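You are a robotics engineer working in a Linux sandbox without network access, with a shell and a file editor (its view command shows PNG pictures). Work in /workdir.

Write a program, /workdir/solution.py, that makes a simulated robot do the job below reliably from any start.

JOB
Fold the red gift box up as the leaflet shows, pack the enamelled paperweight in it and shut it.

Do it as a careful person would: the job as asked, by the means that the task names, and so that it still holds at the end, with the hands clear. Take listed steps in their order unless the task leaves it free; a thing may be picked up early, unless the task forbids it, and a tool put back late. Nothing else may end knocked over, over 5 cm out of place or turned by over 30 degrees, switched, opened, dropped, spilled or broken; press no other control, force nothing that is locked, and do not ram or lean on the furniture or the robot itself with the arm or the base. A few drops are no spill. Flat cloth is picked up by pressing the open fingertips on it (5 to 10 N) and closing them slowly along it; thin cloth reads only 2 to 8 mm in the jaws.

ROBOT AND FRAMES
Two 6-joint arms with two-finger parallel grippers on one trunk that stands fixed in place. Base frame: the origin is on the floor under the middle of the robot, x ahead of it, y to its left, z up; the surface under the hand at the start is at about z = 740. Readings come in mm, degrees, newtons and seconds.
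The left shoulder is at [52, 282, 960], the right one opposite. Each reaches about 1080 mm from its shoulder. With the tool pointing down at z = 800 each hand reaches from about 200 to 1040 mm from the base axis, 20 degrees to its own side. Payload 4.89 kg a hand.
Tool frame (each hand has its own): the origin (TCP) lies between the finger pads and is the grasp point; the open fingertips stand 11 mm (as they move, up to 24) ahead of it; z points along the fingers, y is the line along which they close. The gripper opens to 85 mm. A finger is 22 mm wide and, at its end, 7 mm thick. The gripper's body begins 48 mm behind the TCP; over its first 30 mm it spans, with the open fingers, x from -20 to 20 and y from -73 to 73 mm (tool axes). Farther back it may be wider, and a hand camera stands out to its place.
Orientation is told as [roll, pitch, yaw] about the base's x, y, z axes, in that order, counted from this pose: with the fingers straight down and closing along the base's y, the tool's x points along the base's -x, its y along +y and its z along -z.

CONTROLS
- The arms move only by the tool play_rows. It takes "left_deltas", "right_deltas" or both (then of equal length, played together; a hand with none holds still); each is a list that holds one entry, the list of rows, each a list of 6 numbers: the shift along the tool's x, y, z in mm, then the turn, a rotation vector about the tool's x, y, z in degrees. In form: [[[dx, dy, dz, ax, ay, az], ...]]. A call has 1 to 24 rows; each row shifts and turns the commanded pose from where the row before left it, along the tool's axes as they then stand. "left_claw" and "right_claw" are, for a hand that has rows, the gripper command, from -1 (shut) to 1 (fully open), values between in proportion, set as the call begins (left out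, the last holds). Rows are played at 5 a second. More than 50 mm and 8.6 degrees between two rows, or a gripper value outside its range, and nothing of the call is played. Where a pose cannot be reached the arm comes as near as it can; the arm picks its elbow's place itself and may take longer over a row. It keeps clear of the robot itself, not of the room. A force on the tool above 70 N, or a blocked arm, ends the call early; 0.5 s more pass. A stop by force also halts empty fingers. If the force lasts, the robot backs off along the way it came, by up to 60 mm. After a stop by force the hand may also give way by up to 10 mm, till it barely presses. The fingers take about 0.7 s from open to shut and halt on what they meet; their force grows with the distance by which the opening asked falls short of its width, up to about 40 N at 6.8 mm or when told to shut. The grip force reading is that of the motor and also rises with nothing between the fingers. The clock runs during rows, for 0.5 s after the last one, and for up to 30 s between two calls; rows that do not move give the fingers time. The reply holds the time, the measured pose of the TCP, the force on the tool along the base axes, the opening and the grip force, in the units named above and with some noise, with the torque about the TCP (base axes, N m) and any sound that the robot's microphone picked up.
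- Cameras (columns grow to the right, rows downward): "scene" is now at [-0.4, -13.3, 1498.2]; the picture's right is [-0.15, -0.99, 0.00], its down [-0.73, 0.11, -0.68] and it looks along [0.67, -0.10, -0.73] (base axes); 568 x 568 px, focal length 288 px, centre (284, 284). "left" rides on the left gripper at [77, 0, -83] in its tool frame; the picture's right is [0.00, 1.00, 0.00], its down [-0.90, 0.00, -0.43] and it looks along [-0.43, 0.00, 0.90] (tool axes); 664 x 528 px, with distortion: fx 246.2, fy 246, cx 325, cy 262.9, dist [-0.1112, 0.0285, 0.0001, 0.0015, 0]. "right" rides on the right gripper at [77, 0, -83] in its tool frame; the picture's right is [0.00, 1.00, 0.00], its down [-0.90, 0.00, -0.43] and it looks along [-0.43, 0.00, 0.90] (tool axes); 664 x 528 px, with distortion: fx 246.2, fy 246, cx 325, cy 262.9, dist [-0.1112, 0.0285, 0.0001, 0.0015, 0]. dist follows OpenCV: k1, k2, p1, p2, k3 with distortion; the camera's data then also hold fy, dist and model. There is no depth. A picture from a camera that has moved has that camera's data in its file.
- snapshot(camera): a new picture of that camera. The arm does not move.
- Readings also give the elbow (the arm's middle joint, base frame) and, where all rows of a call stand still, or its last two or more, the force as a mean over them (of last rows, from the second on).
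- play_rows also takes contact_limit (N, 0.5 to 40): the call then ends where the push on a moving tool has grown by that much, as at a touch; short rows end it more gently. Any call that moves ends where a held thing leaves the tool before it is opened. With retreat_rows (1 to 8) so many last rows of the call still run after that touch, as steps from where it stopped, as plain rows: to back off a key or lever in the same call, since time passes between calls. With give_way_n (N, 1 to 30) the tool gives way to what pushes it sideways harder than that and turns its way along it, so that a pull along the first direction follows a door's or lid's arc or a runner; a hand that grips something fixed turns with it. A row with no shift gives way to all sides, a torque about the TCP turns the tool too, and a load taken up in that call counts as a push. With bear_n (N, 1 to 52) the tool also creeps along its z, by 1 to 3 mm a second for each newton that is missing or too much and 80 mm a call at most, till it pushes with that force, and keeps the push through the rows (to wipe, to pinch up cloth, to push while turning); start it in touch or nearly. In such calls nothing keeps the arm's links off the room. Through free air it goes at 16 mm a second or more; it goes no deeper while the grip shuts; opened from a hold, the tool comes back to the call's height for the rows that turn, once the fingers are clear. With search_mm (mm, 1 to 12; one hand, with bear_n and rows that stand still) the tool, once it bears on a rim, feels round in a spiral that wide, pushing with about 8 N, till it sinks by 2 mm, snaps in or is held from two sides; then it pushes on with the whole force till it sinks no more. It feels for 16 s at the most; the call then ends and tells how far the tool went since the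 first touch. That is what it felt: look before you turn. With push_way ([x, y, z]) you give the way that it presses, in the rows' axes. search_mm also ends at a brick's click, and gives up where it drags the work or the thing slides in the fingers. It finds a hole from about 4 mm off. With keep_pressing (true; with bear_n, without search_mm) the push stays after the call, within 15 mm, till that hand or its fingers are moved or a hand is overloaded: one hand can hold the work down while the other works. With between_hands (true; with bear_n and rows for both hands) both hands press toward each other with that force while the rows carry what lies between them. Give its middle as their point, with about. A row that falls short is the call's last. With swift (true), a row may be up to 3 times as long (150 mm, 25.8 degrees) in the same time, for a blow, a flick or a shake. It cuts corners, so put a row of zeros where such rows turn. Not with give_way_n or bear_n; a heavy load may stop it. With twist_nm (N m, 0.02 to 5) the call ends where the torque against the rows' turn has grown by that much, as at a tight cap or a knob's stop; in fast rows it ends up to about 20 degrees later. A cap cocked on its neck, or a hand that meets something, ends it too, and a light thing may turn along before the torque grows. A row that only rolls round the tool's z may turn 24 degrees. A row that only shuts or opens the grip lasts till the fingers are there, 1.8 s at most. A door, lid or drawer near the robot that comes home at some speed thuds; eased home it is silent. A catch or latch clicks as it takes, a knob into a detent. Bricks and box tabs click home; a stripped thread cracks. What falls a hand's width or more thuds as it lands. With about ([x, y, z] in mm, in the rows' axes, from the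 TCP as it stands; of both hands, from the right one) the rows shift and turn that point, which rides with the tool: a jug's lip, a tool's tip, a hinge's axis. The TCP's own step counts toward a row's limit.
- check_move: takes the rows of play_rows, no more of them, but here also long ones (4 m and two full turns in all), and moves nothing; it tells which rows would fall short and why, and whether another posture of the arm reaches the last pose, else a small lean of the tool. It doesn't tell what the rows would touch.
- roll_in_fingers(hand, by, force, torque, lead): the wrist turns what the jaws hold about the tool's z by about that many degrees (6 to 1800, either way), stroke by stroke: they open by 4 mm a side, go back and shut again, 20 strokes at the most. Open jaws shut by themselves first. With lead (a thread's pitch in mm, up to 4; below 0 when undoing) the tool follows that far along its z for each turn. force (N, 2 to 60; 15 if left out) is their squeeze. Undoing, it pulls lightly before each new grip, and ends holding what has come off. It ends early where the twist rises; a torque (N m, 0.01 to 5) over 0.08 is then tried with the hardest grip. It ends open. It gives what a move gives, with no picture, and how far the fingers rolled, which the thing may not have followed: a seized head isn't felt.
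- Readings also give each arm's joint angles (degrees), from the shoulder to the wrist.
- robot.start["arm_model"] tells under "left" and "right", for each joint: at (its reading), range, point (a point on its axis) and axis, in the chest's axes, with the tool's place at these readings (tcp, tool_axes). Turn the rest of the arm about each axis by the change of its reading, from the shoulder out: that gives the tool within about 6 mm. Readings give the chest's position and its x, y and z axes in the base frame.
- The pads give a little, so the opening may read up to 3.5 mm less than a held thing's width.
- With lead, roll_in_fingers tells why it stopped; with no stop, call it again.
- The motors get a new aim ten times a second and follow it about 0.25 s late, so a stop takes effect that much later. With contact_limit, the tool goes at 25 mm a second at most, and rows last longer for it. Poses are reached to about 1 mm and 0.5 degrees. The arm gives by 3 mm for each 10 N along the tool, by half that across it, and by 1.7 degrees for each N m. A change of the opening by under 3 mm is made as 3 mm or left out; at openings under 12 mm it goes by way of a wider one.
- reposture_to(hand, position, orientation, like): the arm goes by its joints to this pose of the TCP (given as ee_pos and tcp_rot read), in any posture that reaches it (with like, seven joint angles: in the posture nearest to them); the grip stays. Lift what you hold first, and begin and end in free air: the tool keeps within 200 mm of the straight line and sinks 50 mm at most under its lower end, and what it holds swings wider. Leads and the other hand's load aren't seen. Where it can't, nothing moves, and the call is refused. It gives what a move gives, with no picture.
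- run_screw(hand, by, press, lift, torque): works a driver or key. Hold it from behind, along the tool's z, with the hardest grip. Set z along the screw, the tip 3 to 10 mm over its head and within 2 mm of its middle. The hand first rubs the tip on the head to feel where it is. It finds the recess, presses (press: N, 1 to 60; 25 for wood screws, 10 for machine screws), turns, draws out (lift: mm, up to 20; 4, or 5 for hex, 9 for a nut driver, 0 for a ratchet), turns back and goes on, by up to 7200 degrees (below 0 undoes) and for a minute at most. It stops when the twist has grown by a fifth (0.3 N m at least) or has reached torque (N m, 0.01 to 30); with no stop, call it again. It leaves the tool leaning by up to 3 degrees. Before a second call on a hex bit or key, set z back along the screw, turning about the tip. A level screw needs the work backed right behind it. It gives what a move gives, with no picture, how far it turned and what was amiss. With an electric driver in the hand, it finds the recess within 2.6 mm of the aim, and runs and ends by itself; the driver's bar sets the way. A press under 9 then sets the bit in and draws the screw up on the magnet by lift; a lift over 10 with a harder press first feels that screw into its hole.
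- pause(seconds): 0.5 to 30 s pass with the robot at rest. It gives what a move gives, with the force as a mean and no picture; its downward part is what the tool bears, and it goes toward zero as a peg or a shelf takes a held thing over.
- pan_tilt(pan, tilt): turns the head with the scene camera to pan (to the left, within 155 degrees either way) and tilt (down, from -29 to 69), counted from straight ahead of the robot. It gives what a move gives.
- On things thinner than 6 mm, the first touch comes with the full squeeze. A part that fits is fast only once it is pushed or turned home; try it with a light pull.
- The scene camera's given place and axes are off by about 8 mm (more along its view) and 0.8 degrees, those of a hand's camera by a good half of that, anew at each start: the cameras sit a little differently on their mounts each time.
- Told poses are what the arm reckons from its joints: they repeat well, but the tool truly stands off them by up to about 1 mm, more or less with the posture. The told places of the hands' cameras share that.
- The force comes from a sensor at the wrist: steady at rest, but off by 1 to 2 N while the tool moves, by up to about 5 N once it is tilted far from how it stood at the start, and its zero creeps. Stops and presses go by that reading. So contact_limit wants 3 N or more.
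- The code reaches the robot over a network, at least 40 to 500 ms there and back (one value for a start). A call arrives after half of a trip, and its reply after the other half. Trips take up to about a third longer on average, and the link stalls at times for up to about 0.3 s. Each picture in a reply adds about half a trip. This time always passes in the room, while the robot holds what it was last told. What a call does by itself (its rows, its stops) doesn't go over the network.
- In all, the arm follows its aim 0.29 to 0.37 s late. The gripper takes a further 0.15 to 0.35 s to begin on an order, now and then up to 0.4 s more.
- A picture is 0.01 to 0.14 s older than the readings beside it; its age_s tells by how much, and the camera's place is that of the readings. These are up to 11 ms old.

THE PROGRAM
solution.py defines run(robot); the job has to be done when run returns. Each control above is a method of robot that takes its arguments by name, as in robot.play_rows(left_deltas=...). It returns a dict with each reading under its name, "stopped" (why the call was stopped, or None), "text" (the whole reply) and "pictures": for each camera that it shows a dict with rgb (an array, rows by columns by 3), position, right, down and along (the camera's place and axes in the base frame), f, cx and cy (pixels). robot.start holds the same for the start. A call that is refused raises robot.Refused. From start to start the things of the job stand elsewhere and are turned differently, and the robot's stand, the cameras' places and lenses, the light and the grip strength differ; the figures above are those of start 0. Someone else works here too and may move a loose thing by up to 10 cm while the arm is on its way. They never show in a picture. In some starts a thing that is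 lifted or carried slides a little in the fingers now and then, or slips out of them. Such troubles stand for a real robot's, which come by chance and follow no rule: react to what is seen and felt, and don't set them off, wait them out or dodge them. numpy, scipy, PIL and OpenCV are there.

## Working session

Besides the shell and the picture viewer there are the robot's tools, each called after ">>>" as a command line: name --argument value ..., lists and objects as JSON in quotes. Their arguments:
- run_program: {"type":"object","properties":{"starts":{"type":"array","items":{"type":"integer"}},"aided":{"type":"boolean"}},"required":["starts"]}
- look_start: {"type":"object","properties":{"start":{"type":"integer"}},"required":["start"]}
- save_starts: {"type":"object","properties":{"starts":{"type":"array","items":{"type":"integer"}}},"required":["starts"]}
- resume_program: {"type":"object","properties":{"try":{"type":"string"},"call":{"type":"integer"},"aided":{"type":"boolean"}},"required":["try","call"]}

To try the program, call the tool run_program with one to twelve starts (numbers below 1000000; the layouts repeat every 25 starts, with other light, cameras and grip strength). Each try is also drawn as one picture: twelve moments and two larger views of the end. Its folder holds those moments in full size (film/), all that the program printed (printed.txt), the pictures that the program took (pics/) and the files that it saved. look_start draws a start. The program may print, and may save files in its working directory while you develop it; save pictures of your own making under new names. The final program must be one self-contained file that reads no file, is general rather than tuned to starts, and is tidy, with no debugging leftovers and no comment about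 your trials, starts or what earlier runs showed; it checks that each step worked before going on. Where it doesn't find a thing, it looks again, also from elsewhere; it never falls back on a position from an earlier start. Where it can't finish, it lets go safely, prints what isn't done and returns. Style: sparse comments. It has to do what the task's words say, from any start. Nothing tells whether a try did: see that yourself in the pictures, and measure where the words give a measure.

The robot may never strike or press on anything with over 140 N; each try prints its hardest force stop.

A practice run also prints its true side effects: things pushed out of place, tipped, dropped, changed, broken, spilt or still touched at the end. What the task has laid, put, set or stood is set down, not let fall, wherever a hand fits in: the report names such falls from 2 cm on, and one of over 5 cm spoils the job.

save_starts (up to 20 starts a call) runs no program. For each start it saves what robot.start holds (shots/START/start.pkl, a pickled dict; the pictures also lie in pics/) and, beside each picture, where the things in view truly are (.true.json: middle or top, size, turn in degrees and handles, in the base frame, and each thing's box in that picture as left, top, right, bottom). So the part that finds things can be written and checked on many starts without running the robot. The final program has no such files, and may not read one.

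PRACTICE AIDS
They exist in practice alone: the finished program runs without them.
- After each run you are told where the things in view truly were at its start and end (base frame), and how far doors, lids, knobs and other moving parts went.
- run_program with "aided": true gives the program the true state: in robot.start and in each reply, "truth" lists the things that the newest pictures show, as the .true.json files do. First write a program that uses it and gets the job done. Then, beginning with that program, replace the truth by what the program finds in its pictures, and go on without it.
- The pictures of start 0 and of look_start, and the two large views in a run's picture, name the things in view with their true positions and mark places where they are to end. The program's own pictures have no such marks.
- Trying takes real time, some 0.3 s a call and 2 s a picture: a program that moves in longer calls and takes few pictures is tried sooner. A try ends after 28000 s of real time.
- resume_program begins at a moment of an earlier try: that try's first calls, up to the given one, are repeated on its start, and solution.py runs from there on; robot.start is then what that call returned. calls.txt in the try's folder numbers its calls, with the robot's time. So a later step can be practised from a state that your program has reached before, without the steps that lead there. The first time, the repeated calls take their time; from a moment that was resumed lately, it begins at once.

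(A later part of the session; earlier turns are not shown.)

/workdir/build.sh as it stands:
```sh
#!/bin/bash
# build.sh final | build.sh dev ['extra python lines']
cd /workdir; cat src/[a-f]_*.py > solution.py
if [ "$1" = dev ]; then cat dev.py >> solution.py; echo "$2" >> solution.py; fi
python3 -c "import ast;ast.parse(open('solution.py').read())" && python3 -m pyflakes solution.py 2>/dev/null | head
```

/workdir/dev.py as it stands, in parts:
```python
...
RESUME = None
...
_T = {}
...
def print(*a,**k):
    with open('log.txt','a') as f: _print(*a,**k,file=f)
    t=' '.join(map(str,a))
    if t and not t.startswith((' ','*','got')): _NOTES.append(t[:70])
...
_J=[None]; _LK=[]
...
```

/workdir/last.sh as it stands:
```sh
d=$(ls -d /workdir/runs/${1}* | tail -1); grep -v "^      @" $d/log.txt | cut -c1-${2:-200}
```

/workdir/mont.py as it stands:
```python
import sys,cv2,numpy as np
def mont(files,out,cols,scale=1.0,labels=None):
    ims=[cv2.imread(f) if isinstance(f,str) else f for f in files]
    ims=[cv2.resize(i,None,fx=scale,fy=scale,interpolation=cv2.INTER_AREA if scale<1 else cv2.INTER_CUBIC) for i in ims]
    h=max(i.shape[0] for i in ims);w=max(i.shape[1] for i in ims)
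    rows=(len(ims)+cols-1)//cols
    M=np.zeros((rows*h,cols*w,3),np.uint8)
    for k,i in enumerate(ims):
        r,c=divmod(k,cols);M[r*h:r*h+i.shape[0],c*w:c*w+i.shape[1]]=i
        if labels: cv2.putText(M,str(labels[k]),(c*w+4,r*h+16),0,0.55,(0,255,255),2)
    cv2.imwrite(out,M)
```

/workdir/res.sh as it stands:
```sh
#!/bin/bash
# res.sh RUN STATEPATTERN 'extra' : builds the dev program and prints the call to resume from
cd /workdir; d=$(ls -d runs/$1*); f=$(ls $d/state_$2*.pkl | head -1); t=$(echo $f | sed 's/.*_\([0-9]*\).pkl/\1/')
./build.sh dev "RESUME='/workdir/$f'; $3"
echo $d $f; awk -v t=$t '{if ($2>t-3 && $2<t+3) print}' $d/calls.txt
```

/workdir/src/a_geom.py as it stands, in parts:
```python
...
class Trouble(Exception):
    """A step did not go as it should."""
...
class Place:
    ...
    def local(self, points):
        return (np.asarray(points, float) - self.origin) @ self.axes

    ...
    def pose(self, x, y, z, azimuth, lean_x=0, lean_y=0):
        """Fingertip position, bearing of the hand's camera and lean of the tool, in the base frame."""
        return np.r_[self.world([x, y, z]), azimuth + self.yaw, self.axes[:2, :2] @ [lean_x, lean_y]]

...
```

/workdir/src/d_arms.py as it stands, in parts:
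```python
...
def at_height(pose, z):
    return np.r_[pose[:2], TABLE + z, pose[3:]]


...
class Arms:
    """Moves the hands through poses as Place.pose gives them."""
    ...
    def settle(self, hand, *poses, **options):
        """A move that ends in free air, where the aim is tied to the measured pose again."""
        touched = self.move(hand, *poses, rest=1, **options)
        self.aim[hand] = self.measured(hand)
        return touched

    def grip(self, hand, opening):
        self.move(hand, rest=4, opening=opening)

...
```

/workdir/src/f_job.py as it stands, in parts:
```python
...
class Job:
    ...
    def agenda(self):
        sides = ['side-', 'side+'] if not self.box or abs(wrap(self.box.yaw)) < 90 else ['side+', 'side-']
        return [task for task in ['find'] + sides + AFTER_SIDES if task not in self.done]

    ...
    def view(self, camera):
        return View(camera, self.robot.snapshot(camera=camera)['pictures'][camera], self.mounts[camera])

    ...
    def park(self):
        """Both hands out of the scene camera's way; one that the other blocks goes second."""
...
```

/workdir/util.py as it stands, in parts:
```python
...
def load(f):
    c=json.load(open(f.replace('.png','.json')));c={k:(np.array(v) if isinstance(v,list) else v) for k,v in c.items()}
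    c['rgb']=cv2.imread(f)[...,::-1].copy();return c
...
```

>>> run_program --starts '[17,0,3,4,7,8]' --aided true

```text
start 17: the program ran to its end; ended at 809 s after 452 calls; force stops 0; side effects: none; picture: runs/055_start17/film.png
truly, at the start (base frame, mm): red gift box middle [361.0, 124.0, 741.0], turned -38.0 degrees; enamelled paperweight middle [399.0, -149.0, 751.0], turned 18.0 degrees; red gift box inside top [362.0, 125.0, 743.0], turned -38.0 degrees; red gift box lid flap middle [497.0, 296.0, 741.0], turned to 0.0 degrees (shut 90.0, open 0.0); box leaflet middle [703.0, 72.0, 873.0], turned -75.0 degrees; red gift box right front ear middle [399.0, -9.0, 741.0], turned to -0.0 degrees (shut 90.0, open 0.0); red gift box lid middle [455.0, 243.0, 741.0], turned to -0.0 degrees (shut 90.0, open 0.0); red gift box right side middle [449.0, 54.0, 741.0], turned to 0.0 degrees (shut 90.0, open 0.0); red gift box left lid wing middle [376.0, 308.0, 741.0], turned to 0.0 degrees (shut 90.0, open 0.0); red gift box right lid wing middle [536.0, 181.0, 741.0], turned to 0.0 degrees (shut 90.0, open 0.0); red gift box right back ear middle [497.0, 115.0, 741.0], turned to 0.0 degrees (shut 90.0, open 0.0); red gift box back wall middle [409.0, 185.0, 741.0], turned to -0.0 degrees (shut 90.0, open 0.0); red gift box left back ear middle [320.0, 255.0, 741.0], turned to 0.0 degrees (shut 90.0, open 0.0); red gift box front wall middle [312.0, 63.0, 741.0], turned to -0.0 degrees (shut 90.0, open 0.0); red gift box wall top middle [297.0, 43.0, 741.0], turned to -0.0 degrees (shut 90.0, open 0.0); red gift box inner wall middle [281.0, 24.0, 741.0], turned to -0.0 degrees (shut 90.0, open 0.0)
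truly, at the end (base frame, mm): red gift box middle [472.0, 338.0, 741.0], turned -2.0 degrees; enamelled paperweight middle [471.0, 337.0, 754.0], turned -2.0 degrees; red gift box inside top [472.0, 340.0, 743.0], turned -2.0 degrees; red gift box lid middle [472.0, 346.0, 785.0], turned to 92.6 degrees (shut 90.0, open 0.0); red gift box wall top middle [470.0, 285.0, 785.0], turned to 84.3 degrees (shut 90.0, open 0.0); red gift box left lid wing middle [386.0, 347.0, 769.0], turned to 91.5 degrees (shut 90.0, open 0.0); red gift box left back ear middle [407.0, 395.0, 763.0], turned to 89.4 degrees (shut 90.0, open 0.0); red gift box back wall middle [474.0, 396.0, 763.0], turned to 87.0 degrees (shut 90.0, open 0.0); red gift box left side middle [381.0, 342.0, 763.0], turned to 90.4 degrees (shut 90.0, open 0.0); red gift box lid flap middle [470.0, 293.0, 768.0], turned to 86.8 degrees (shut 90.0, open 0.0); red gift box left front ear middle [405.0, 288.0, 763.0], turned to 89.6 degrees (shut 90.0, open 0.0); red gift box inner wall middle [470.0, 289.0, 764.0], turned to 94.7 degrees (shut 90.0, open 0.0); red gift box front wall middle [469.0, 282.0, 763.0], turned to 89.3 degrees (shut 90.0, open 0.0); red gift box right back ear middle [541.0, 389.0, 763.0], turned to 89.3 degrees (shut 90.0, open 0.0); red gift box right lid wing middle [559.0, 339.0, 769.0], turned to 91.0 degrees (shut 90.0, open 0.0); red gift box right side middle [563.0, 334.0, 763.0], turned to 89.9 degrees (shut 90.0, open 0.0)
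truly, parts that move: red gift box lid flap turns from 90 (shut) to 0 (open) degrees: 0 at the start, -3 to 103.6 on the way, 86.8 at the end; red gift box right front ear turns from 90 (shut) to 0 (open) degrees: -0 at the start, -27.9 to 157 on the way, 89.5 at the end; red gift box lid turns from 90 (shut) to 0 (open) degrees: -0 at the start, -3.1 to 92.6 on the way, 92.6 at the end; red gift box right side turns from 90 (shut) to 0 (open) degrees: 0 at the start, 0 to 146.5 on the way, 89.9 at the end; red gift box left lid wing turns from 90 (shut) to 0 (open) degrees: 0 at the start, -0.1 to 158.5 on the way, 91.5 at the end; red gift box right lid wing turns from 90 (shut) to 0 (open) degrees: 0 at the start, -0.1 to 157.5 on the way, 91 at the end; red gift box right back ear turns from 90 (shut) to 0 (open) degrees: 0 at the start, -27.9 to 157.4 on the way, 89.3 at the end; red gift box back wall turns from 90 (shut) to 0 (open) degrees: -0 at the start, -0.2 to 90.8 on the way, 87 at the end

fw=89 wt=84 iw=95 bw=87 l=93 fl=87 s+=90 fe+=90 be+=89 w+=91 s-=90 fe-=90 be-=89 w-=92

start 0: the program ran to its end; ended at 780 s after 428 calls; force stops 0; side effects: none; picture: runs/055_start0/film.png
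truly, at the start (base frame, mm): red gift box middle [761.0, 145.0, 741.0], turned -38.0 degrees; enamelled paperweight middle [756.0, -298.0, 751.0], turned 126.0 degrees; red gift box inside top [762.0, 146.0, 743.0], turned -38.0 degrees; red gift box left side middle [671.0, 214.0, 741.0], turned to 0.0 degrees (shut 90.0, open 0.0); red gift box left back ear middle [719.0, 275.0, 741.0], turned to 0.0 degrees (shut 90.0, open 0.0); red gift box left front ear middle [622.0, 151.0, 741.0], turned to -0.0 degrees (shut 90.0, open 0.0); red gift box left lid wing middle [773.0, 329.0, 741.0], turned to 0.0 degrees (shut 90.0, open 0.0); red gift box back wall middle [808.0, 207.0, 741.0], turned to -0.0 degrees (shut 90.0, open 0.0); red gift box front wall middle [713.0, 83.0, 741.0], turned to -0.0 degrees (shut 90.0, open 0.0); red gift box wall top middle [698.0, 63.0, 741.0], turned to -0.0 degrees (shut 90.0, open 0.0); red gift box lid middle [853.0, 265.0, 741.0], turned to -0.0 degrees (shut 90.0, open 0.0); red gift box inner wall middle [683.0, 44.0, 741.0], turned to -0.0 degrees (shut 90.0, open 0.0); red gift box lid flap middle [895.0, 319.0, 741.0], turned to 0.0 degrees (shut 90.0, open 0.0); red gift box right side middle [850.0, 76.0, 741.0], turned to 0.0 degrees (shut 90.0, open 0.0); red gift box right back ear middle [897.0, 137.0, 741.0], turned to 0.0 degrees (shut 90.0, open 0.0); red gift box right front ear middle [801.0, 12.0, 741.0], turned to -0.0 degrees (shut 90.0, open 0.0)
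truly, at the end (base frame, mm): red gift box middle [672.0, 71.0, 741.0], turned 2.0 degrees; enamelled paperweight middle [672.0, 72.0, 754.0], turned -178.0 degrees; red gift box inside top [672.0, 73.0, 743.0], turned 2.0 degrees; red gift box left back ear middle [604.0, 122.0, 763.0], turned to 89.3 degrees (shut 90.0, open 0.0); red gift box left lid wing middle [586.0, 73.0, 770.0], turned to 93.5 degrees (shut 90.0, open 0.0); red gift box left side middle [581.0, 68.0, 763.0], turned to 89.7 degrees (shut 90.0, open 0.0); red gift box back wall middle [671.0, 129.0, 763.0], turned to 87.0 degrees (shut 90.0, open 0.0)
truly, parts that move: red gift box left side turns from 90 (shut) to 0 (open) degrees: 0 at the start, 0 to 145.9 on the way, 89.7 at the end; red gift box left back ear turns from 90 (shut) to 0 (open) degrees: 0 at the start, -27.8 to 157.2 on the way, 89.3 at the end; red gift box left front ear turns from 90 (shut) to 0 (open) degrees: -0 at the start, -27.8 to 156.6 on the way, 89.5 at the end; red gift box left lid wing turns from 90 (shut) to 0 (open) degrees: 0 at the start, 0 to 163 on the way, 93.5 at the end; red gift box back wall turns from 90 (shut) to 0 (open) degrees: -0 at the start, -0.6 to 91 on the way, 87 at the end; red gift box front wall turns from 90 (shut) to 0 (open) degrees: -0 at the start, -0.1 to 90.8 on the way, 89.4 at the end; red gift box wall top turns from 90 (shut) to 0 (open) degrees: -0 at the start, -0.5 to 98.5 on the way, 81.8 at the end; red gift box lid turns from 90 (shut) to 0 (open) degrees: -0 at the start, -2 to 92.2 on the way, 92.2 at the end

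fw=89 wt=82 iw=97 bw=87 l=92 fl=87 s+=89 fe+=90 be+=89 w+=90 s-=90 fe-=90 be-=89 w-=94

start 3: the program ran to its end; ended at 909 s after 499 calls; force stops 0; side effects: enamelled paperweight was let fall 4 cm into its place; picture: runs/055_start3/film.png
truly, at the start (base frame, mm): red gift box middle [755.0, -94.0, 741.0], turned 10.0 degrees; enamelled paperweight middle [799.0, -370.0, 751.0], turned -147.0 degrees; red gift box inside top [755.0, -93.0, 743.0], turned 10.0 degrees; red gift box left front ear middle [657.0, -193.0, 741.0], turned to -0.0 degrees (shut 90.0, open 0.0); red gift box left lid wing middle [628.0, 40.0, 741.0], turned to 0.0 degrees (shut 90.0, open 0.0); red gift box left side middle [643.0, -114.0, 741.0], turned to 0.0 degrees (shut 90.0, open 0.0); red gift box inner wall middle [777.0, -220.0, 741.0], turned to -0.0 degrees (shut 90.0, open 0.0); red gift box lid flap middle [717.0, 122.0, 741.0], turned to 0.0 degrees (shut 90.0, open 0.0); red gift box wall top middle [772.0, -196.0, 741.0], turned to -0.0 degrees (shut 90.0, open 0.0); red gift box front wall middle [768.0, -172.0, 741.0], turned to -0.0 degrees (shut 90.0, open 0.0); red gift box left back ear middle [630.0, -37.0, 741.0], turned to 0.0 degrees (shut 90.0, open 0.0); red gift box lid middle [729.0, 55.0, 741.0], turned to -0.0 degrees (shut 90.0, open 0.0); red gift box back wall middle [741.0, -17.0, 741.0], turned to -0.0 degrees (shut 90.0, open 0.0); red gift box right lid wing middle [830.0, 75.0, 741.0], turned to 0.0 degrees (shut 90.0, open 0.0); red gift box right front ear middle [880.0, -154.0, 741.0], turned to -0.0 degrees (shut 90.0, open 0.0)
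truly, at the end (base frame, mm): red gift box middle [684.0, -27.0, 741.0], turned 3.0 degrees; enamelled paperweight middle [686.0, -19.0, 754.0], turned -179.0 degrees; red gift box inside top [684.0, -25.0, 743.0], turned 3.0 degrees; red gift box lid flap middle [677.0, 135.0, 856.0], turned to 55.7 degrees (shut 90.0, open 0.0); red gift box left lid wing middle [592.0, 87.0, 818.0], turned to 92.8 degrees (shut 90.0, open 0.0); red gift box lid middle [678.0, 100.0, 805.0], turned to 0.3 degrees (shut 90.0, open 0.0)
truly, parts that move: red gift box left front ear turns from 90 (shut) to 0 (open) degrees: -0 at the start, -29.4 to 155.2 on the way, 89.5 at the end; red gift box left lid wing turns from 90 (shut) to 0 (open) degrees: 0 at the start, -0.3 to 158.5 on the way, 92.8 at the end; red gift box left side turns from 90 (shut) to 0 (open) degrees: 0 at the start, 0 to 146.9 on the way, 89.9 at the end; red gift box inner wall turns from 90 (shut) to 0 (open) degrees: -0 at the start, -0.7 to 109 on the way, 95.4 at the end; red gift box lid flap turns from 90 (shut) to 0 (open) degrees: 0 at the start, -3.5 to 101.4 on the way, 55.7 at the end; red gift box wall top turns from 90 (shut) to 0 (open) degrees: -0 at the start, -0.8 to 98.4 on the way, 83.6 at the end; red gift box front wall turns from 90 (shut) to 0 (open) degrees: -0 at the start, -0.1 to 90.6 on the way, 89.3 at the end; red gift box left back ear turns from 90 (shut) to 0 (open) degrees: 0 at the start, -29.3 to 156 on the way, 89.8 at the end
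side-: the edge slipped off the fingertip | front wall: the edge slipped off the fingertip | pack: stopped in row 11 (right hand): the held thing left the tool; th | pack: stopped in row 16 (right hand): the held thing left the tool; th | pack: the paperweight has moved | pack: the paperweight has moved | pack: the paperweight has moved | Not done: pack, shut
fw=89 wt=84 iw=95 bw=42 fl=56 s+=89 fe+=90 be+=91 w+=90 s-=90 fe-=90 be-=90 w-=93

start 4: the program ran to its end; ended at 893 s after 415 calls; force stops 0; side effects: none; picture: runs/055_start4/film.png
truly, at the start (base frame, mm): red gift box middle [720.0, 64.0, 741.0], turned -113.0 degrees; enamelled paperweight middle [793.0, -244.0, 751.0], turned -22.0 degrees; red gift box inside top [722.0, 63.0, 743.0], turned -113.0 degrees; red gift box left front ear middle [690.0, 199.0, 741.0], turned to -0.0 degrees (shut 90.0, open 0.0); red gift box inner wall middle [602.0, 113.0, 741.0], turned to 0.0 degrees (shut 90.0, open 0.0); red gift box wall top middle [625.0, 104.0, 741.0], turned to -0.0 degrees (shut 90.0, open 0.0); red gift box front wall middle [648.0, 94.0, 741.0], turned to -0.0 degrees (shut 90.0, open 0.0); red gift box left side middle [764.0, 168.0, 741.0], turned to 0.0 degrees (shut 90.0, open 0.0); red gift box left back ear middle [835.0, 138.0, 741.0], turned to 0.0 degrees (shut 90.0, open 0.0); red gift box right front ear middle [602.0, -9.0, 741.0], turned to -0.0 degrees (shut 90.0, open 0.0); red gift box back wall middle [792.0, 33.0, 741.0], turned to -0.0 degrees (shut 90.0, open 0.0); red gift box right side middle [676.0, -41.0, 741.0], turned to 0.0 degrees (shut 90.0, open 0.0); red gift box right back ear middle [748.0, -70.0, 741.0], turned to 0.0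 degrees (shut 90.0, open 0.0); red gift box right lid wing middle [822.0, -90.0, 741.0], turned to 0.0 degrees (shut 90.0, open 0.0); red gift box left lid wing middle [902.0, 99.0, 741.0], turned to 0.0 degrees (shut 90.0, open 0.0); red gift box lid middle [860.0, 5.0, 741.0], turned to -0.0 degrees (shut 90.0, open 0.0)
truly, at the end (base frame, mm): red gift box middle [693.0, 37.0, 741.0], turned -1.0 degrees; enamelled paperweight middle [695.0, 37.0, 754.0], turned 0.0 degrees; red gift box inside top [693.0, 39.0, 743.0], turned -1.0 degrees; red gift box left back ear middle [627.0, 92.0, 763.0], turned to 89.3 degrees (shut 90.0, open 0.0)
truly, parts that move: red gift box left front ear turns from 90 (shut) to 0 (open) degrees: -0 at the start, -34.5 to 157.9 on the way, 89.5 at the end; red gift box inner wall turns from 90 (shut) to 0 (open) degrees: 0 at the start, -0.8 to 109.3 on the way, 95 at the end; red gift box wall top turns from 90 (shut) to 0 (open) degrees: -0 at the start, -0.5 to 98.5 on the way, 84 at the end; red gift box front wall turns from 90 (shut) to 0 (open) degrees: -0 at the start, -0.3 to 90.7 on the way, 89.3 at the end; red gift box left side turns from 90 (shut) to 0 (open) degrees: 0 at the start, 0 to 148 on the way, 89.6 at the end; red gift box left back ear turns from 90 (shut) to 0 (open) degrees: 0 at the start, -34.5 to 157.2 on the way, 89.3 at the end; red gift box right front ear turns from 90 (shut) to 0 (open) degrees: -0 at the start, -27.9 to 156.2 on the way, 89.5 at the end; red gift box back wall turns from 90 (shut) to 0 (open) degrees: -0 at the start, -0.1 to 90.8 on the way, 87 at the end

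fw=89 wt=84 iw=95 bw=87 l=92 fl=87 s+=89 fe+=90 be+=89 w+=94 s-=90 fe-=90 be-=89 w-=93

start 7: the program ran to its end; ended at 783 s after 432 calls; force stops 0; side effects: none; picture: runs/055_start7/film.png
truly, at the start (base frame, mm): red gift box middle [831.0, 141.0, 741.0], turned 7.0 degrees; enamelled paperweight middle [805.0, -236.0, 751.0], turned 108.0 degrees; red gift box inside top [830.0, 143.0, 743.0], turned 7.0 degrees; red gift box left back ear middle [709.0, 204.0, 741.0], turned to 0.0 degrees (shut 90.0, open 0.0); red gift box left lid wing middle [710.0, 281.0, 741.0], turned to 0.0 degrees (shut 90.0, open 0.0); red gift box left side middle [718.0, 127.0, 741.0], turned to 0.0 degrees (shut 90.0, open 0.0); red gift box inner wall middle [846.0, 14.0, 741.0], turned to -0.0 degrees (shut 90.0, open 0.0); red gift box left front ear middle [728.0, 47.0, 741.0], turned to -0.0 degrees (shut 90.0, open 0.0); red gift box wall top middle [843.0, 39.0, 741.0], turned to -0.0 degrees (shut 90.0, open 0.0)
truly, at the end (base frame, mm): red gift box middle [700.0, 61.0, 741.0], turned -8.0 degrees; enamelled paperweight middle [700.0, 62.0, 754.0], turned 172.0 degrees; red gift box inside top [701.0, 63.0, 743.0], turned -8.0 degrees; red gift box left back ear middle [642.0, 124.0, 763.0], turned to 89.3 degrees (shut 90.0, open 0.0); red gift box left lid wing middle [616.0, 78.0, 770.0], turned to 95.4 degrees (shut 90.0, open 0.0)
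truly, parts that move: red gift box left back ear turns from 90 (shut) to 0 (open) degrees: 0 at the start, -35.9 to 156 on the way, 89.3 at the end; red gift box left lid wing turns from 90 (shut) to 0 (open) degrees: 0 at the start, -0.6 to 165.6 on the way, 95.4 at the end; red gift box left side turns from 90 (shut) to 0 (open) degrees: 0 at the start, 0 to 148.3 on the way, 90.1 at the end; red gift box inner wall turns from 90 (shut) to 0 (open) degrees: -0 at the start, -1 to 108.8 on the way, 95.7 at the end; red gift box left front ear turns from 90 (shut) to 0 (open) degrees: -0 at the start, -35.9 to 155.1 on the way, 89.5 at the end; red gift box wall top turns from 90 (shut) to 0 (open) degrees: -0 at the start, -0.5 to 98.2 on the way, 83.3 at the end; red gift box lid turns from 90 (shut) to 0 (open) degrees: -0 at the start, -4.5 to 92.3 on the way, 92.3 at the end; red gift box lid flap turns from 90 (shut) to 0 (open) degrees: 0 at the start, -8.8 to 113.1 on the way, 87.1 at the end

fw=89 wt=83 iw=96 bw=87 l=92 fl=87 s+=89 fe+=90 be+=89 w+=90 s-=90 fe-=90 be-=89 w-=95

start 8: the program ran to its end; ended at 796 s after 447 calls; force stops 0; side effects: none; picture: runs/055_start8/film.png
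truly, at the start (base frame, mm): red gift box middle [830.0, 138.0, 741.0], turned -15.0 degrees; enamelled paperweight middle [792.0, -258.0, 751.0], turned 105.0 degrees; red gift box inside top [831.0, 140.0, 743.0], turned -15.0 degrees; red gift box left back ear middle [741.0, 242.0, 741.0], turned to 0.0 degrees (shut 90.0, open 0.0); red gift box left side middle [721.0, 168.0, 741.0], turned to 0.0 degrees (shut 90.0, open 0.0); red gift box left lid wing middle [771.0, 313.0, 741.0], turned to 0.0 degrees (shut 90.0, open 0.0); red gift box left front ear middle [700.0, 90.0, 741.0], turned to -0.0 degrees (shut 90.0, open 0.0); red gift box back wall middle [850.0, 214.0, 741.0], turned to -0.0 degrees (shut 90.0, open 0.0); red gift box lid middle [869.0, 285.0, 741.0], turned to -0.0 degrees (shut 90.0, open 0.0); red gift box front wall middle [810.0, 63.0, 741.0], turned to -0.0 degrees (shut 90.0, open 0.0); red gift box lid flap middle [887.0, 351.0, 741.0], turned to 0.0 degrees (shut 90.0, open 0.0); red gift box wall top middle [804.0, 39.0, 741.0], turned to -0.0 degrees (shut 90.0, open 0.0)
truly, at the end (base frame, mm): red gift box middle [698.0, 31.0, 741.0], turned -4.0 degrees; enamelled paperweight middle [699.0, 31.0, 754.0], turned 176.0 degrees; red gift box inside top [698.0, 33.0, 743.0], turned -4.0 degrees
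truly, parts that move: red gift box left back ear turns from 90 (shut) to 0 (open) degrees: 0 at the start, -27.9 to 158.1 on the way, 89.3 at the end; red gift box left side turns from 90 (shut) to 0 (open) degrees: 0 at the start, 0 to 146.4 on the way, 89.9 at the end; red gift box left lid wing turns from 90 (shut) to 0 (open) degrees: 0 at the start, -0.6 to 161.2 on the way, 90.3 at the end; red gift box left front ear turns from 90 (shut) to 0 (open) degrees: -0 at the start, -27.9 to 154.9 on the way, 89.5 at the end; red gift box back wall turns from 90 (shut) to 0 (open) degrees: -0 at the start, -0.1 to 90.7 on the way, 87.1 at the end; red gift box lid turns from 90 (shut) to 0 (open) degrees: -0 at the start, -5 to 93.3 on the way, 93.3 at the end; red gift box front wall turns from 90 (shut) to 0 (open) degrees: -0 at the start, -0.2 to 90.8 on the way, 89.3 at the end; red gift box lid flap turns from 90 (shut) to 0 (open) degrees: 0 at the start, -10.5 to 112.5 on the way, 86.1 at the end

fw=89 wt=85 iw=94 bw=87 l=93 fl=86 s+=89 fe+=90 be+=89 w+=89 s-=90 fe-=90 be-=89 w-=90
```

```bash
cd /workdir; ./last.sh 055_start3 200 | sed 's/| true.*//' | tail -32; grep -n "weight\|@\|STOP\|heard" runs/055_start3/log.txt | tail -75 | cut -c1-130
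```

```text
   weight right [ 801. -370.] (array([2.2, 0.3]), 1)
   STOP stopped in row 11 (right hand): the held thing left the tool; the commanded pose is now the measured one
* pack [753.5-787] box[688. -26.]3 est  
pack: stopped in row 11 (right hand): the held thing left the tool; the commanded pose is now the measured one
   survey [685. -31.] 4 err[ 0.3 -3.7]0.6
   weight scene [ 742. -255.] (array([ 3.9, -2.5]), 1)
   weight right [ 739. -253.] (array([ 1.5, -1. ]), 0)
   weight right [ 739. -253.] (array([ 1.5, -1. ]), 1)
   weight right [ 740. -253.] (array([ 2.4, -0.8]), 1)
   weight right [ 693. -171.] (array([ 1.3, -0.4]), 1)
   weight right [ 692. -172.] (array([ 0.3, -0.5]), 1)
   weight right [ 691. -172.] (array([-0.7, -0.6]), 1)
   STOP stopped in row 16 (right hand): the held thing left the tool; the commanded pose is now the measured one
* pack [792.6-841] box[686. -28.]4 est  
     r447:126/0.98 d3 err[ 2.1 -1.1]0.7 bw+7 l-8
pack: stopped in row 16 (right hand): the held thing left the tool; the commanded pose is now the measured one
   survey [684. -30.] 4 err[ 0.  -3.1]0.6
   weight scene [1001. -145.] (array([ 314.9, -125.7]), 18)
   weight right [ 990. -113.] (array([304.4, -94.1]), 66)
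* pack [846.5-858] box[684. -30.]4 est  
pack: the paperweight has moved
   survey [684. -30.] 3 err[ 0.2 -3.1]0.5
   weight scene [1000. -145.] (array([ 313.9, -126. ]), 18)
   weight right [ 991. -113.] (array([304.8, -93.9]), 65)
* pack [868.1-879] box[684. -30.]3 est  
pack: the paperweight has moved
   survey [685. -30.] 3 err[ 0.4 -3.2]0.4
   weight scene [1001. -146.] (array([ 315.2, -126.6]), 20)
   weight right [ 990. -112.] (array([304.4, -93.5]), 66)
* pack [888.8-899] box[685. -30.]3 est  
pack: the paperweight has moved
Not done: pack, shut
310:      @400 r [ -3.8  12.3 179.8] F[ 2.5  0.5 -0.1] w0 
311:      @402 r [-273.7 -332.1  290.5] F[-0.3  1.1  1. ] w0 
312:      @404 l [-238.9  407.9  290.9] F[-1.1 -0.9  0.4] w85 
313:   weight scene [ 805. -373.] (array([ 6. , -3.2]), 3)
314:      @407 r [  99.8 -352.4  178.1] F[-0.4  0.8  1. ] w0 
315:      @408 r [  99.9 -352.5  129.3] F[-0.6  1.   1.3] w76 
316:   weight right [ 800. -370.] (array([ 1.4, -0.2]), 1)
317:      @410 r [  95.5 -348.7   59.9] F[0.  0.8 1. ] w76 
318:   weight right [ 800. -370.] (array([ 1.4, -0.2]), 1)
319:      @412 r [  96.7 -348.6   45. ] F[-0.7  0.8  1. ] w76 
320:   weight right [ 801. -370.] (array([2.2, 0.3]), 1)
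321:      @414 r [  96.4 -348.6   45. ] F[-0.4  0.5  0.7] w64 
322:      @415 r [  96.4 -348.6   45.1] F[-0.6  0.1  0.9] w64 
323:      @416 r [  96.3 -349.     4.2] F[-0.4  1.1  1. ] w64 
324:      @417 r [  96.1 -349.1    4.2] F[-0.6  0.5  1.1] w42 
325:   STOP stopped in row 11 (right hand): the held thing left the tool; the commanded pose is now the measured one
326:      @419 r [  34.4 -210.5   21.6] F[-1.   0.4  1.2] w0 pw[ 738. -252.  751.]
327:      @420 r [  34.8 -210.7   21.7] F[-0.7  0.5  0.2] w60 
330:      @422 r [  34.9 -210.8  180.4] F[-0.4  0.6  0.6] w60 
331:      @424 r [-274.3 -331.7  288.7] F[-0.   1.4  0.7] w60 
333:   weight scene [ 742. -255.] (array([ 3.9, -2.5]), 1)
334:      @428 r [  42.4 -225.9  180. ] F[-0.6  0.7  0.8] w60 
335:      @429 r [  42.7 -226.2  129.6] F[-0.4  0.5  0.6] w75 
336:   weight right [ 739. -253.] (array([ 1.5, -1. ]), 0)
337:      @431 r [  40.8 -224.9   60.5] F[-0.2  0.6  0.7] w75 
338:   weight right [ 739. -253.] (array([ 1.5, -1. ]), 1)
339:      @433 r [  41.1 -225.2   45.3] F[-0.1  1.1  0.5] w75 
340:   weight right [ 740. -253.] (array([ 2.4, -0.8]), 1)
341:      @435 r [  42.1 -225.1   44.5] F[-0.3  0.9  0.7] w64 
342:      @436 r [  42.  -225.1   44.4] F[-0.1  0.8  0.8] w64 
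343:      @437 r [  41.8 -225.2    3.6] F[-0.3  0.6  0.9] w64 
344:      @438 r [  41.9 -225.4    3.7] F[-0.3  0.6  0.4] w42 pw[ 739. -254.  751.]
345:      @439 r [   0.2 -140.4   15.6] F[-0.4  0.8 -1.1] w42 pw[ 692. -171.  763.]
346:      @440 r [   0.3 -140.5    3.5] F[-0.5  1.1 -0.6] w42 pw[ 692. -171.  751.]
347:      @441 r [   0.3 -140.5    3.6] F[-0.4  0.8  0.9] w60 
348:      @443 r [   0.6 -140.5  110.2] F[-0.3  1.   0.8] w60 
349:      @444 r [   0.3 -140.4  180.2] F[-0.2  0.6  0.5] w60 
350:      @446 r [  0.3 -39.5 180.1] F[-0.4  0.5  0.5] w76 
351:      @449 r [  -0.9 -141.8  179.7] F[-0.1  0.8  0.4] w76 
352:      @450 r [  -0.6 -141.5  130. ] F[-0.4  0.9  1. ] w76 
353:   weight right [ 693. -171.] (array([ 1.3, -0.4]), 1)
354:      @452 r [  -1.9 -143.5   59.6] F[-0.4  0.7  0.7] w76 
355:   weight right [ 692. -172.] (array([ 0.3, -0.5]), 1)
356:      @454 r [  -2.9 -143.3   45.2] F[-0.3  0.4  1. ] w76 
357:   weight right [ 691. -172.] (array([-0.7, -0.6]), 1)
358:      @456 r [  -2.9 -143.2   44.5] F[-0.5  0.5  0.7] w64 
359:      @457 r [  -2.9 -143.2   44.5] F[-0.2  0.4  0.9] w64 
360:      @458 r [  -2.5 -143.1    4. ] F[-0.4  0.6  0.4] w64 
361:      @459 r [  -2.4 -143.2    4.1] F[0.2 0.9 1.2] w42 
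362:   STOP stopped in row 16 (right hand): the held thing left the tool; the commanded pose is now the measured one
363:      @461 r [ 0.2  1.4 56.1] F[-0.4  0.4  0.9] w9 pw[686. -19. 754.]
364:      @462 r [ 0.3  1.4 56. ] F[-0.3  0.3  0.7] w60 
368:      @464 r [  0.4   1.3 180.4] F[0.  0.7 0.4] w60 
369:      @466 r [-276.5 -325.1  288.7] F[-0.   1.   0.4] w60 
371:   weight scene [1001. -145.] (array([ 314.9, -125.7]), 18)
372:      @471 r [ 309.9 -136.2  180.5] F[2.3 1.1 1.2] w60 
373:      @472 r [ 309.7 -136.3  131. ] F[2.2 1.8 1.4] w75 
374:   weight right [ 990. -113.] (array([304.4, -94.1]), 66)
376:pack: the paperweight has moved
377:      @474 r [ 289.7 -142.   176.3] F[2.4 1.3 1.1] w75 
378:      @477 r [-274.8 -322.5  290.2] F[-0.1  1.   0.6] w75 
380:   weight scene [1000. -145.] (array([ 313.9, -126. ]), 18)
381:      @482 r [ 308.1 -133.6  182.7] F[2.1 1.4 1. ] w75 
382:      @483 r [ 307.9 -133.7  133.2] F[2.7 1.5 1.4] w75 
383:   weight right [ 991. -113.] (array([304.8, -93.9]), 65)
385:pack: the paperweight has moved
386:      @485 r [ 288.8 -139.5  178.9] F[2.6 1.3 1.2] w75 
387:      @488 r [-274.5 -322.6  290.4] F[-0.   1.4  0.1] w75 
389:   weight scene [1001. -146.] (array([ 315.2, -126.6]), 20)
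390:      @493 r [ 309.4 -134.7  179.4] F[2.3 1.5 1.4] w75 
391:      @494 r [ 309.3 -135.   129.1] F[2.3 1.5 1.7] w75 
392:   weight right [ 990. -112.] (array([304.4, -93.5]), 66)
394:pack: the paperweight has moved
396:      @496 r [ 289.7 -141.   174.9] F[2.5 1.6 1.2] w75 
397:      @499 r [-273.7 -323.9  292.3] F[0.4 0.9 0.3] w75 
```

```bash
cd /workdir && ls runs/055_start3/pics | grep png | tail -12; cat show.py | head -30
```

```text
499_right.png
501_right.png
503_right.png
516_scene.png
517_scene.png
522_right.png
527_scene.png
528_scene.png
533_right.png
538_scene.png
539_scene.png
544_right.png
import sys,glob
from mont import *
d=sorted(glob.glob('/workdir/runs/*'))[-1] if sys.argv[1]=='-' else glob.glob(f'/workdir/runs/{sys.argv[1]}*')[0]
f=sorted(glob.glob(d+'/pics/*.png'))
sel=sys.argv[2] if len(sys.argv)>2 else '3:'
f=eval(f'f[{sel}]') if ':' in sel else [f[int(i)] for i in sel.split(',')]
cols=int(sys.argv[3]) if len(sys.argv)>3 else 3
sc=float(sys.argv[4]) if len(sys.argv)>4 else 0.8
mont(f,'/workdir/tmp/a.png',min(cols,len(f)),sc,[x.split('/')[-1][:-4] for x in f])
```

```bash
cd /workdir && python3 show.py 055_start3 -2: 2 1.1
```

```text
(no output)
```

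View /workdir/tmp/a.png

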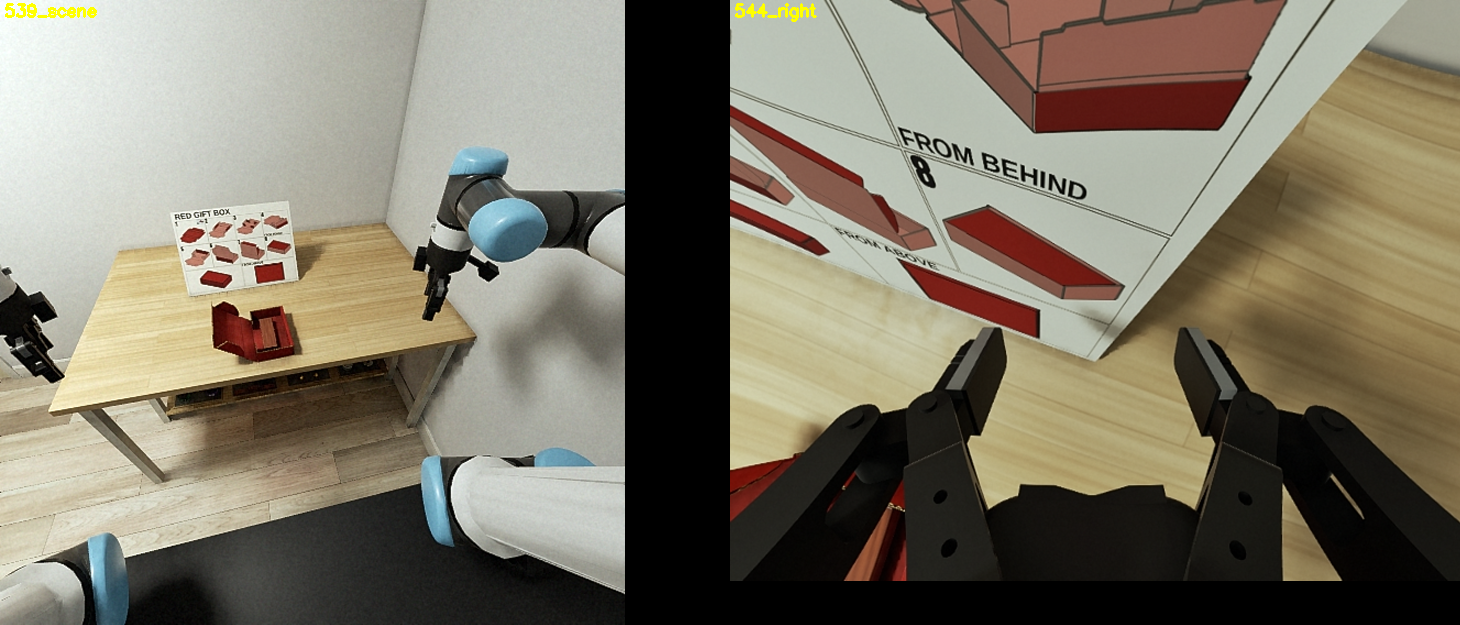

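```bash
cd /workdir && python3 -c "
from PIL import Image
import glob
fs=sorted(glob.glob('runs/055_start3/pics/*.png'))
print([f.split('/')[-1] for f in fs[-24:]])
a=Image.open('runs/055_start3/pics/539_scene.png').crop((170,240,310,350)).resize((700,550),Image.LANCZOS)
b=Image.open('runs/055_start3/pics/503_right.png').crop((150,60,510,400)).resize((582,550),Image.LANCZOS)
sc=[f for f in fs if 'scene' in f]
c=Image.open(sc[-7]).crop((170,240,380,350)).resize((840,440),Image.LANCZOS)
m=Image.new('RGB',(1282,990)); m.paste(a,(0,0)); m.paste(b,(700,0)); m.paste(c,(0,550)); m.save('tmp/a.png')
"; python3 -c "
import json
d=json.load(open('/workdir/runs/055_start3/pics/539_scene.json')); print({k:v for k,v in d.items() if k not in('things',)} if isinstance(d,dict) else d)" | cut -c1-600
```

```text
['433_left.png', '445_left.png', '453_scene.png', '457_right.png', '459_right.png', '461_right.png', '473_scene.png', '474_scene.png', '478_right.png', '480_right.png', '482_right.png', '495_right.png', '499_right.png', '501_right.png', '503_right.png', '516_scene.png', '517_scene.png', '522_right.png', '527_scene.png', '528_scene.png', '533_right.png', '538_scene.png', '539_scene.png', '544_right.png']
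{'position': [1.8, -18.4, 1503.2], 'right': [-0.2048, -0.9788, 0.0], 'down': [-0.6801, 0.1423, -0.7192], 'along': [0.7039, -0.1473, -0.6948], 'f': 276.4, 'cx': 284.0, 'cy': 284.0, 'age_s': 0.098}
```

View /workdir/tmp/a.png

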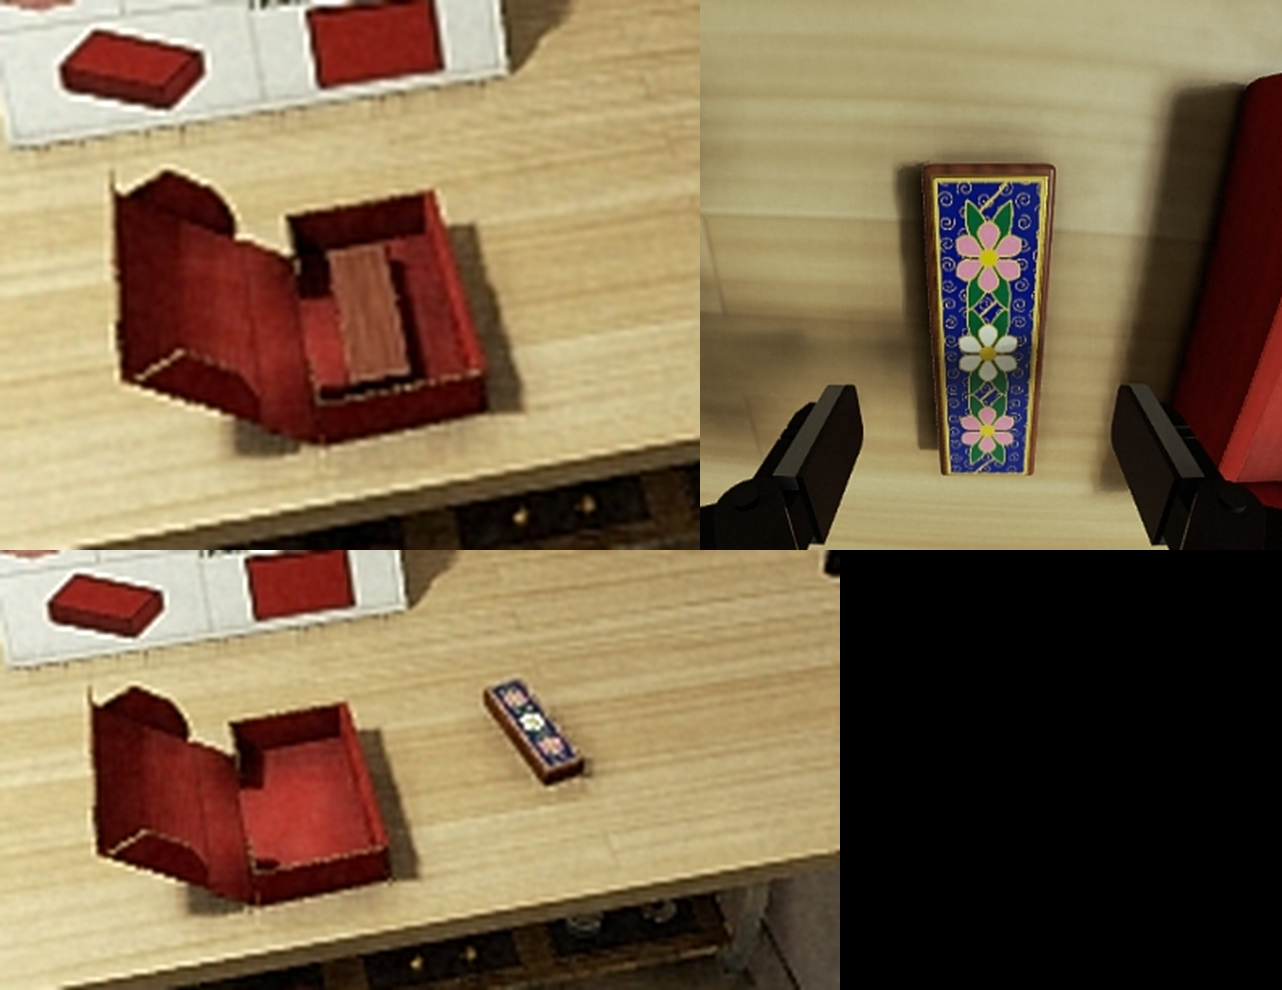

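```bash
cd /workdir && cat > tmp/drop.py <<'EOF'
import glob as _g
DROPS='/workdir/tmp/drops.txt'
def _pop():
    l=open(DROPS).read().split(); open(DROPS,'w').write(' '.join(l[1:])); return float(l[0])
_mv=Arms.move; _D=[None]
def move2(self,hand,*p,**k):
    j=_J[0]
    if _D[0] is None and k.get('carrying') and j.agenda()[0]=='pack' and len(p)>5:
        y=_D[0]=_pop(); print('drop at',y)
        here=p[-1]+np.r_[j.box.axes@[0,y-j.box.local(p[-1][:3])[1],0],0,0,0]
        _mv(self,hand,*p[:-2],here,**k)
        _mv(self,hand,p[-1],step=20,opening=47,rest=2); self.grip(hand,0)
        print('landed',j.box.local(_T['enamelled paperweight']['centre']).round(),{a:b for a,b in _T['enamelled paperweight'].items() if a in('size','yaw','tilt')})
        if PICS_ONLY:
            self.grip(hand,75)
            for spot,h in (((0,-40,0,180),180),((0,-40,0,180),130),((0,y,0,180),75)):
                self.settle(hand,at_height(j.box.pose(*spot),h)); j.view(hand)
            j.park(); j.view('scene')
            w=_T['enamelled paperweight']; print('landed',j.box.local(w['centre']).round()); print(' ',w)
            pickle.dump(dict(mounts=j.mounts,box=(*j.box.origin[:2],j.box.yaw),w=w),open('drop.pkl','wb'))
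            raise SystemExit
        raise Trouble('test drop')
    return _mv(self,hand,*p,**k)
Arms.move=move2
_i2=Job.__init__
def init2(self,robot):
    global RESUME
    if robot.start['clock']>5:
        fs=_g.glob(AUTO); RESUME=min(fs,key=lambda f:abs(float(f[:-4].split('_')[-1])-robot.start['clock']))
    _i2(self,robot)
Job.__init__=init2
EOF
echo "-42 -62 -34 -50 -72" > tmp/drops.txt
for s in 0 7 8 17; do ./res.sh 055_start$s pack "" ; done
./build.sh dev "AUTO='/workdir/runs/055_*/state_pack_*.pkl'; PICS_ONLY=True; exec(open('/workdir/tmp/drop.py').read())"
```

```text
runs/055_start0 runs/055_start0/state_pack_636.pkl
333 633.5 s play_rows
334 634.6 s play_rows
335 636.2 s play_rows
336 636.3 s snapshot
337 637.0 s check_move
runs/055_start7 runs/055_start7/state_pack_639.pkl
337 637.1 s play_rows
338 639.0 s play_rows
339 639.1 s snapshot
340 639.8 s check_move
341 641.9 s play_rows
runs/055_start8 runs/055_start8/state_pack_654.pkl
351 652.0 s play_rows
352 653.9 s play_rows
353 654.0 s snapshot
354 654.7 s check_move
355 656.8 s play_rows
runs/055_start17 runs/055_start17/state_pack_663.pkl
356 660.7 s play_rows
357 662.6 s play_rows
358 662.7 s snapshot
359 663.5 s check_move
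360 665.6 s play_rows
```

>>> resume_program --try "055_start0" --call 336 --aided true

```text
start 0: the program ran to its end; ended at 718 s after 63 calls; force stops 0; side effects: enamelled paperweight was let fall 4 cm into its place; picture: runs/056_start0/film.png
truly, at the start (base frame, mm): red gift box middle [761.0, 145.0, 741.0], turned -38.0 degrees; enamelled paperweight middle [756.0, -298.0, 751.0], turned 126.0 degrees; red gift box inside top [762.0, 146.0, 743.0], turned -38.0 degrees; red gift box left side middle [671.0, 214.0, 741.0], turned to 0.0 degrees (shut 90.0, open 0.0); red gift box left back ear middle [719.0, 275.0, 741.0], turned to 0.0 degrees (shut 90.0, open 0.0); red gift box left front ear middle [622.0, 151.0, 741.0], turned to -0.0 degrees (shut 90.0, open 0.0); red gift box left lid wing middle [773.0, 329.0, 741.0], turned to 0.0 degrees (shut 90.0, open 0.0); red gift box back wall middle [808.0, 207.0, 741.0], turned to -0.0 degrees (shut 90.0, open 0.0); red gift box front wall middle [713.0, 83.0, 741.0], turned to -0.0 degrees (shut 90.0, open 0.0); red gift box wall top middle [698.0, 63.0, 741.0], turned to -0.0 degrees (shut 90.0, open 0.0); red gift box lid middle [853.0, 265.0, 741.0], turned to -0.0 degrees (shut 90.0, open 0.0); red gift box inner wall middle [683.0, 44.0, 741.0], turned to -0.0 degrees (shut 90.0, open 0.0); red gift box lid flap middle [895.0, 319.0, 741.0], turned to 0.0 degrees (shut 90.0, open 0.0); red gift box right side middle [850.0, 76.0, 741.0], turned to 0.0 degrees (shut 90.0, open 0.0); red gift box right back ear middle [897.0, 137.0, 741.0], turned to 0.0 degrees (shut 90.0, open 0.0); red gift box right front ear middle [801.0, 12.0, 741.0], turned to -0.0 degrees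 (shut 90.0, open 0.0)
truly, at the end (base frame, mm): red gift box middle [672.0, 73.0, 741.0], turned 2.0 degrees; enamelled paperweight middle [673.0, 62.0, 764.0], turned -180.0 degrees; red gift box inside top [672.0, 75.0, 743.0], turned 2.0 degrees; red gift box left lid wing middle [583.0, 187.0, 820.0], turned to 94.8 degrees (shut 90.0, open 0.0); red gift box lid flap middle [667.0, 232.0, 860.0], turned to 56.0 degrees (shut 90.0, open 0.0); red gift box lid middle [668.0, 198.0, 807.0], turned to 0.4 degrees (shut 90.0, open 0.0); red gift box left back ear middle [603.0, 124.0, 763.0], turned to 90.4 degrees (shut 90.0, open 0.0); red gift box right lid wing middle [755.0, 192.0, 820.0], turned to 91.3 degrees (shut 90.0, open 0.0); red gift box back wall middle [670.0, 146.0, 756.0], turned to 43.7 degrees (shut 90.0, open 0.0); red gift box left side middle [580.0, 71.0, 763.0], turned to 89.8 degrees (shut 90.0, open 0.0)
truly, parts that move: red gift box left side turns from 90 (shut) to 0 (open) degrees: 0 at the start, 0 to 145.9 on the way, 89.8 at the end; red gift box left back ear turns from 90 (shut) to 0 (open) degrees: 0 at the start, -27.8 to 157.2 on the way, 90.4 at the end; red gift box left front ear turns from 90 (shut) to 0 (open) degrees: -0 at the start, -27.8 to 156.6 on the way, 89.5 at the end; red gift box left lid wing turns from 90 (shut) to 0 (open) degrees: 0 at the start, 0 to 163 on the way, 94.8 at the end; red gift box back wall turns from 90 (shut) to 0 (open) degrees: -0 at the start, -0.6 to 91 on the way, 43.7 at the end; red gift box front wall turns from 90 (shut) to 0 (open) degrees: -0 at the start, -0.1 to 90.8 on the way, 89.4 at the end; red gift box wall top turns from 90 (shut) to 0 (open) degrees: -0 at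 the start, -0.5 to 98.5 on the way, 81.7 at the end; red gift box lid turns from 90 (shut) to 0 (open) degrees: -0 at the start, -2 to 11.2 on the way, 0.4 at the end
drop at -42.0 | landed [ -0. -11.  24.] {'size': [130.0, 42.0, 22.0], 'yaw': -180.0, ' | landed [ -0. -11.  24.]
fw=89 wt=82 iw=97 bw=44 fl=56 s+=89 fe+=90 be+=90 w+=91 s-=90 fe-=90 be-=90 w-=95
```

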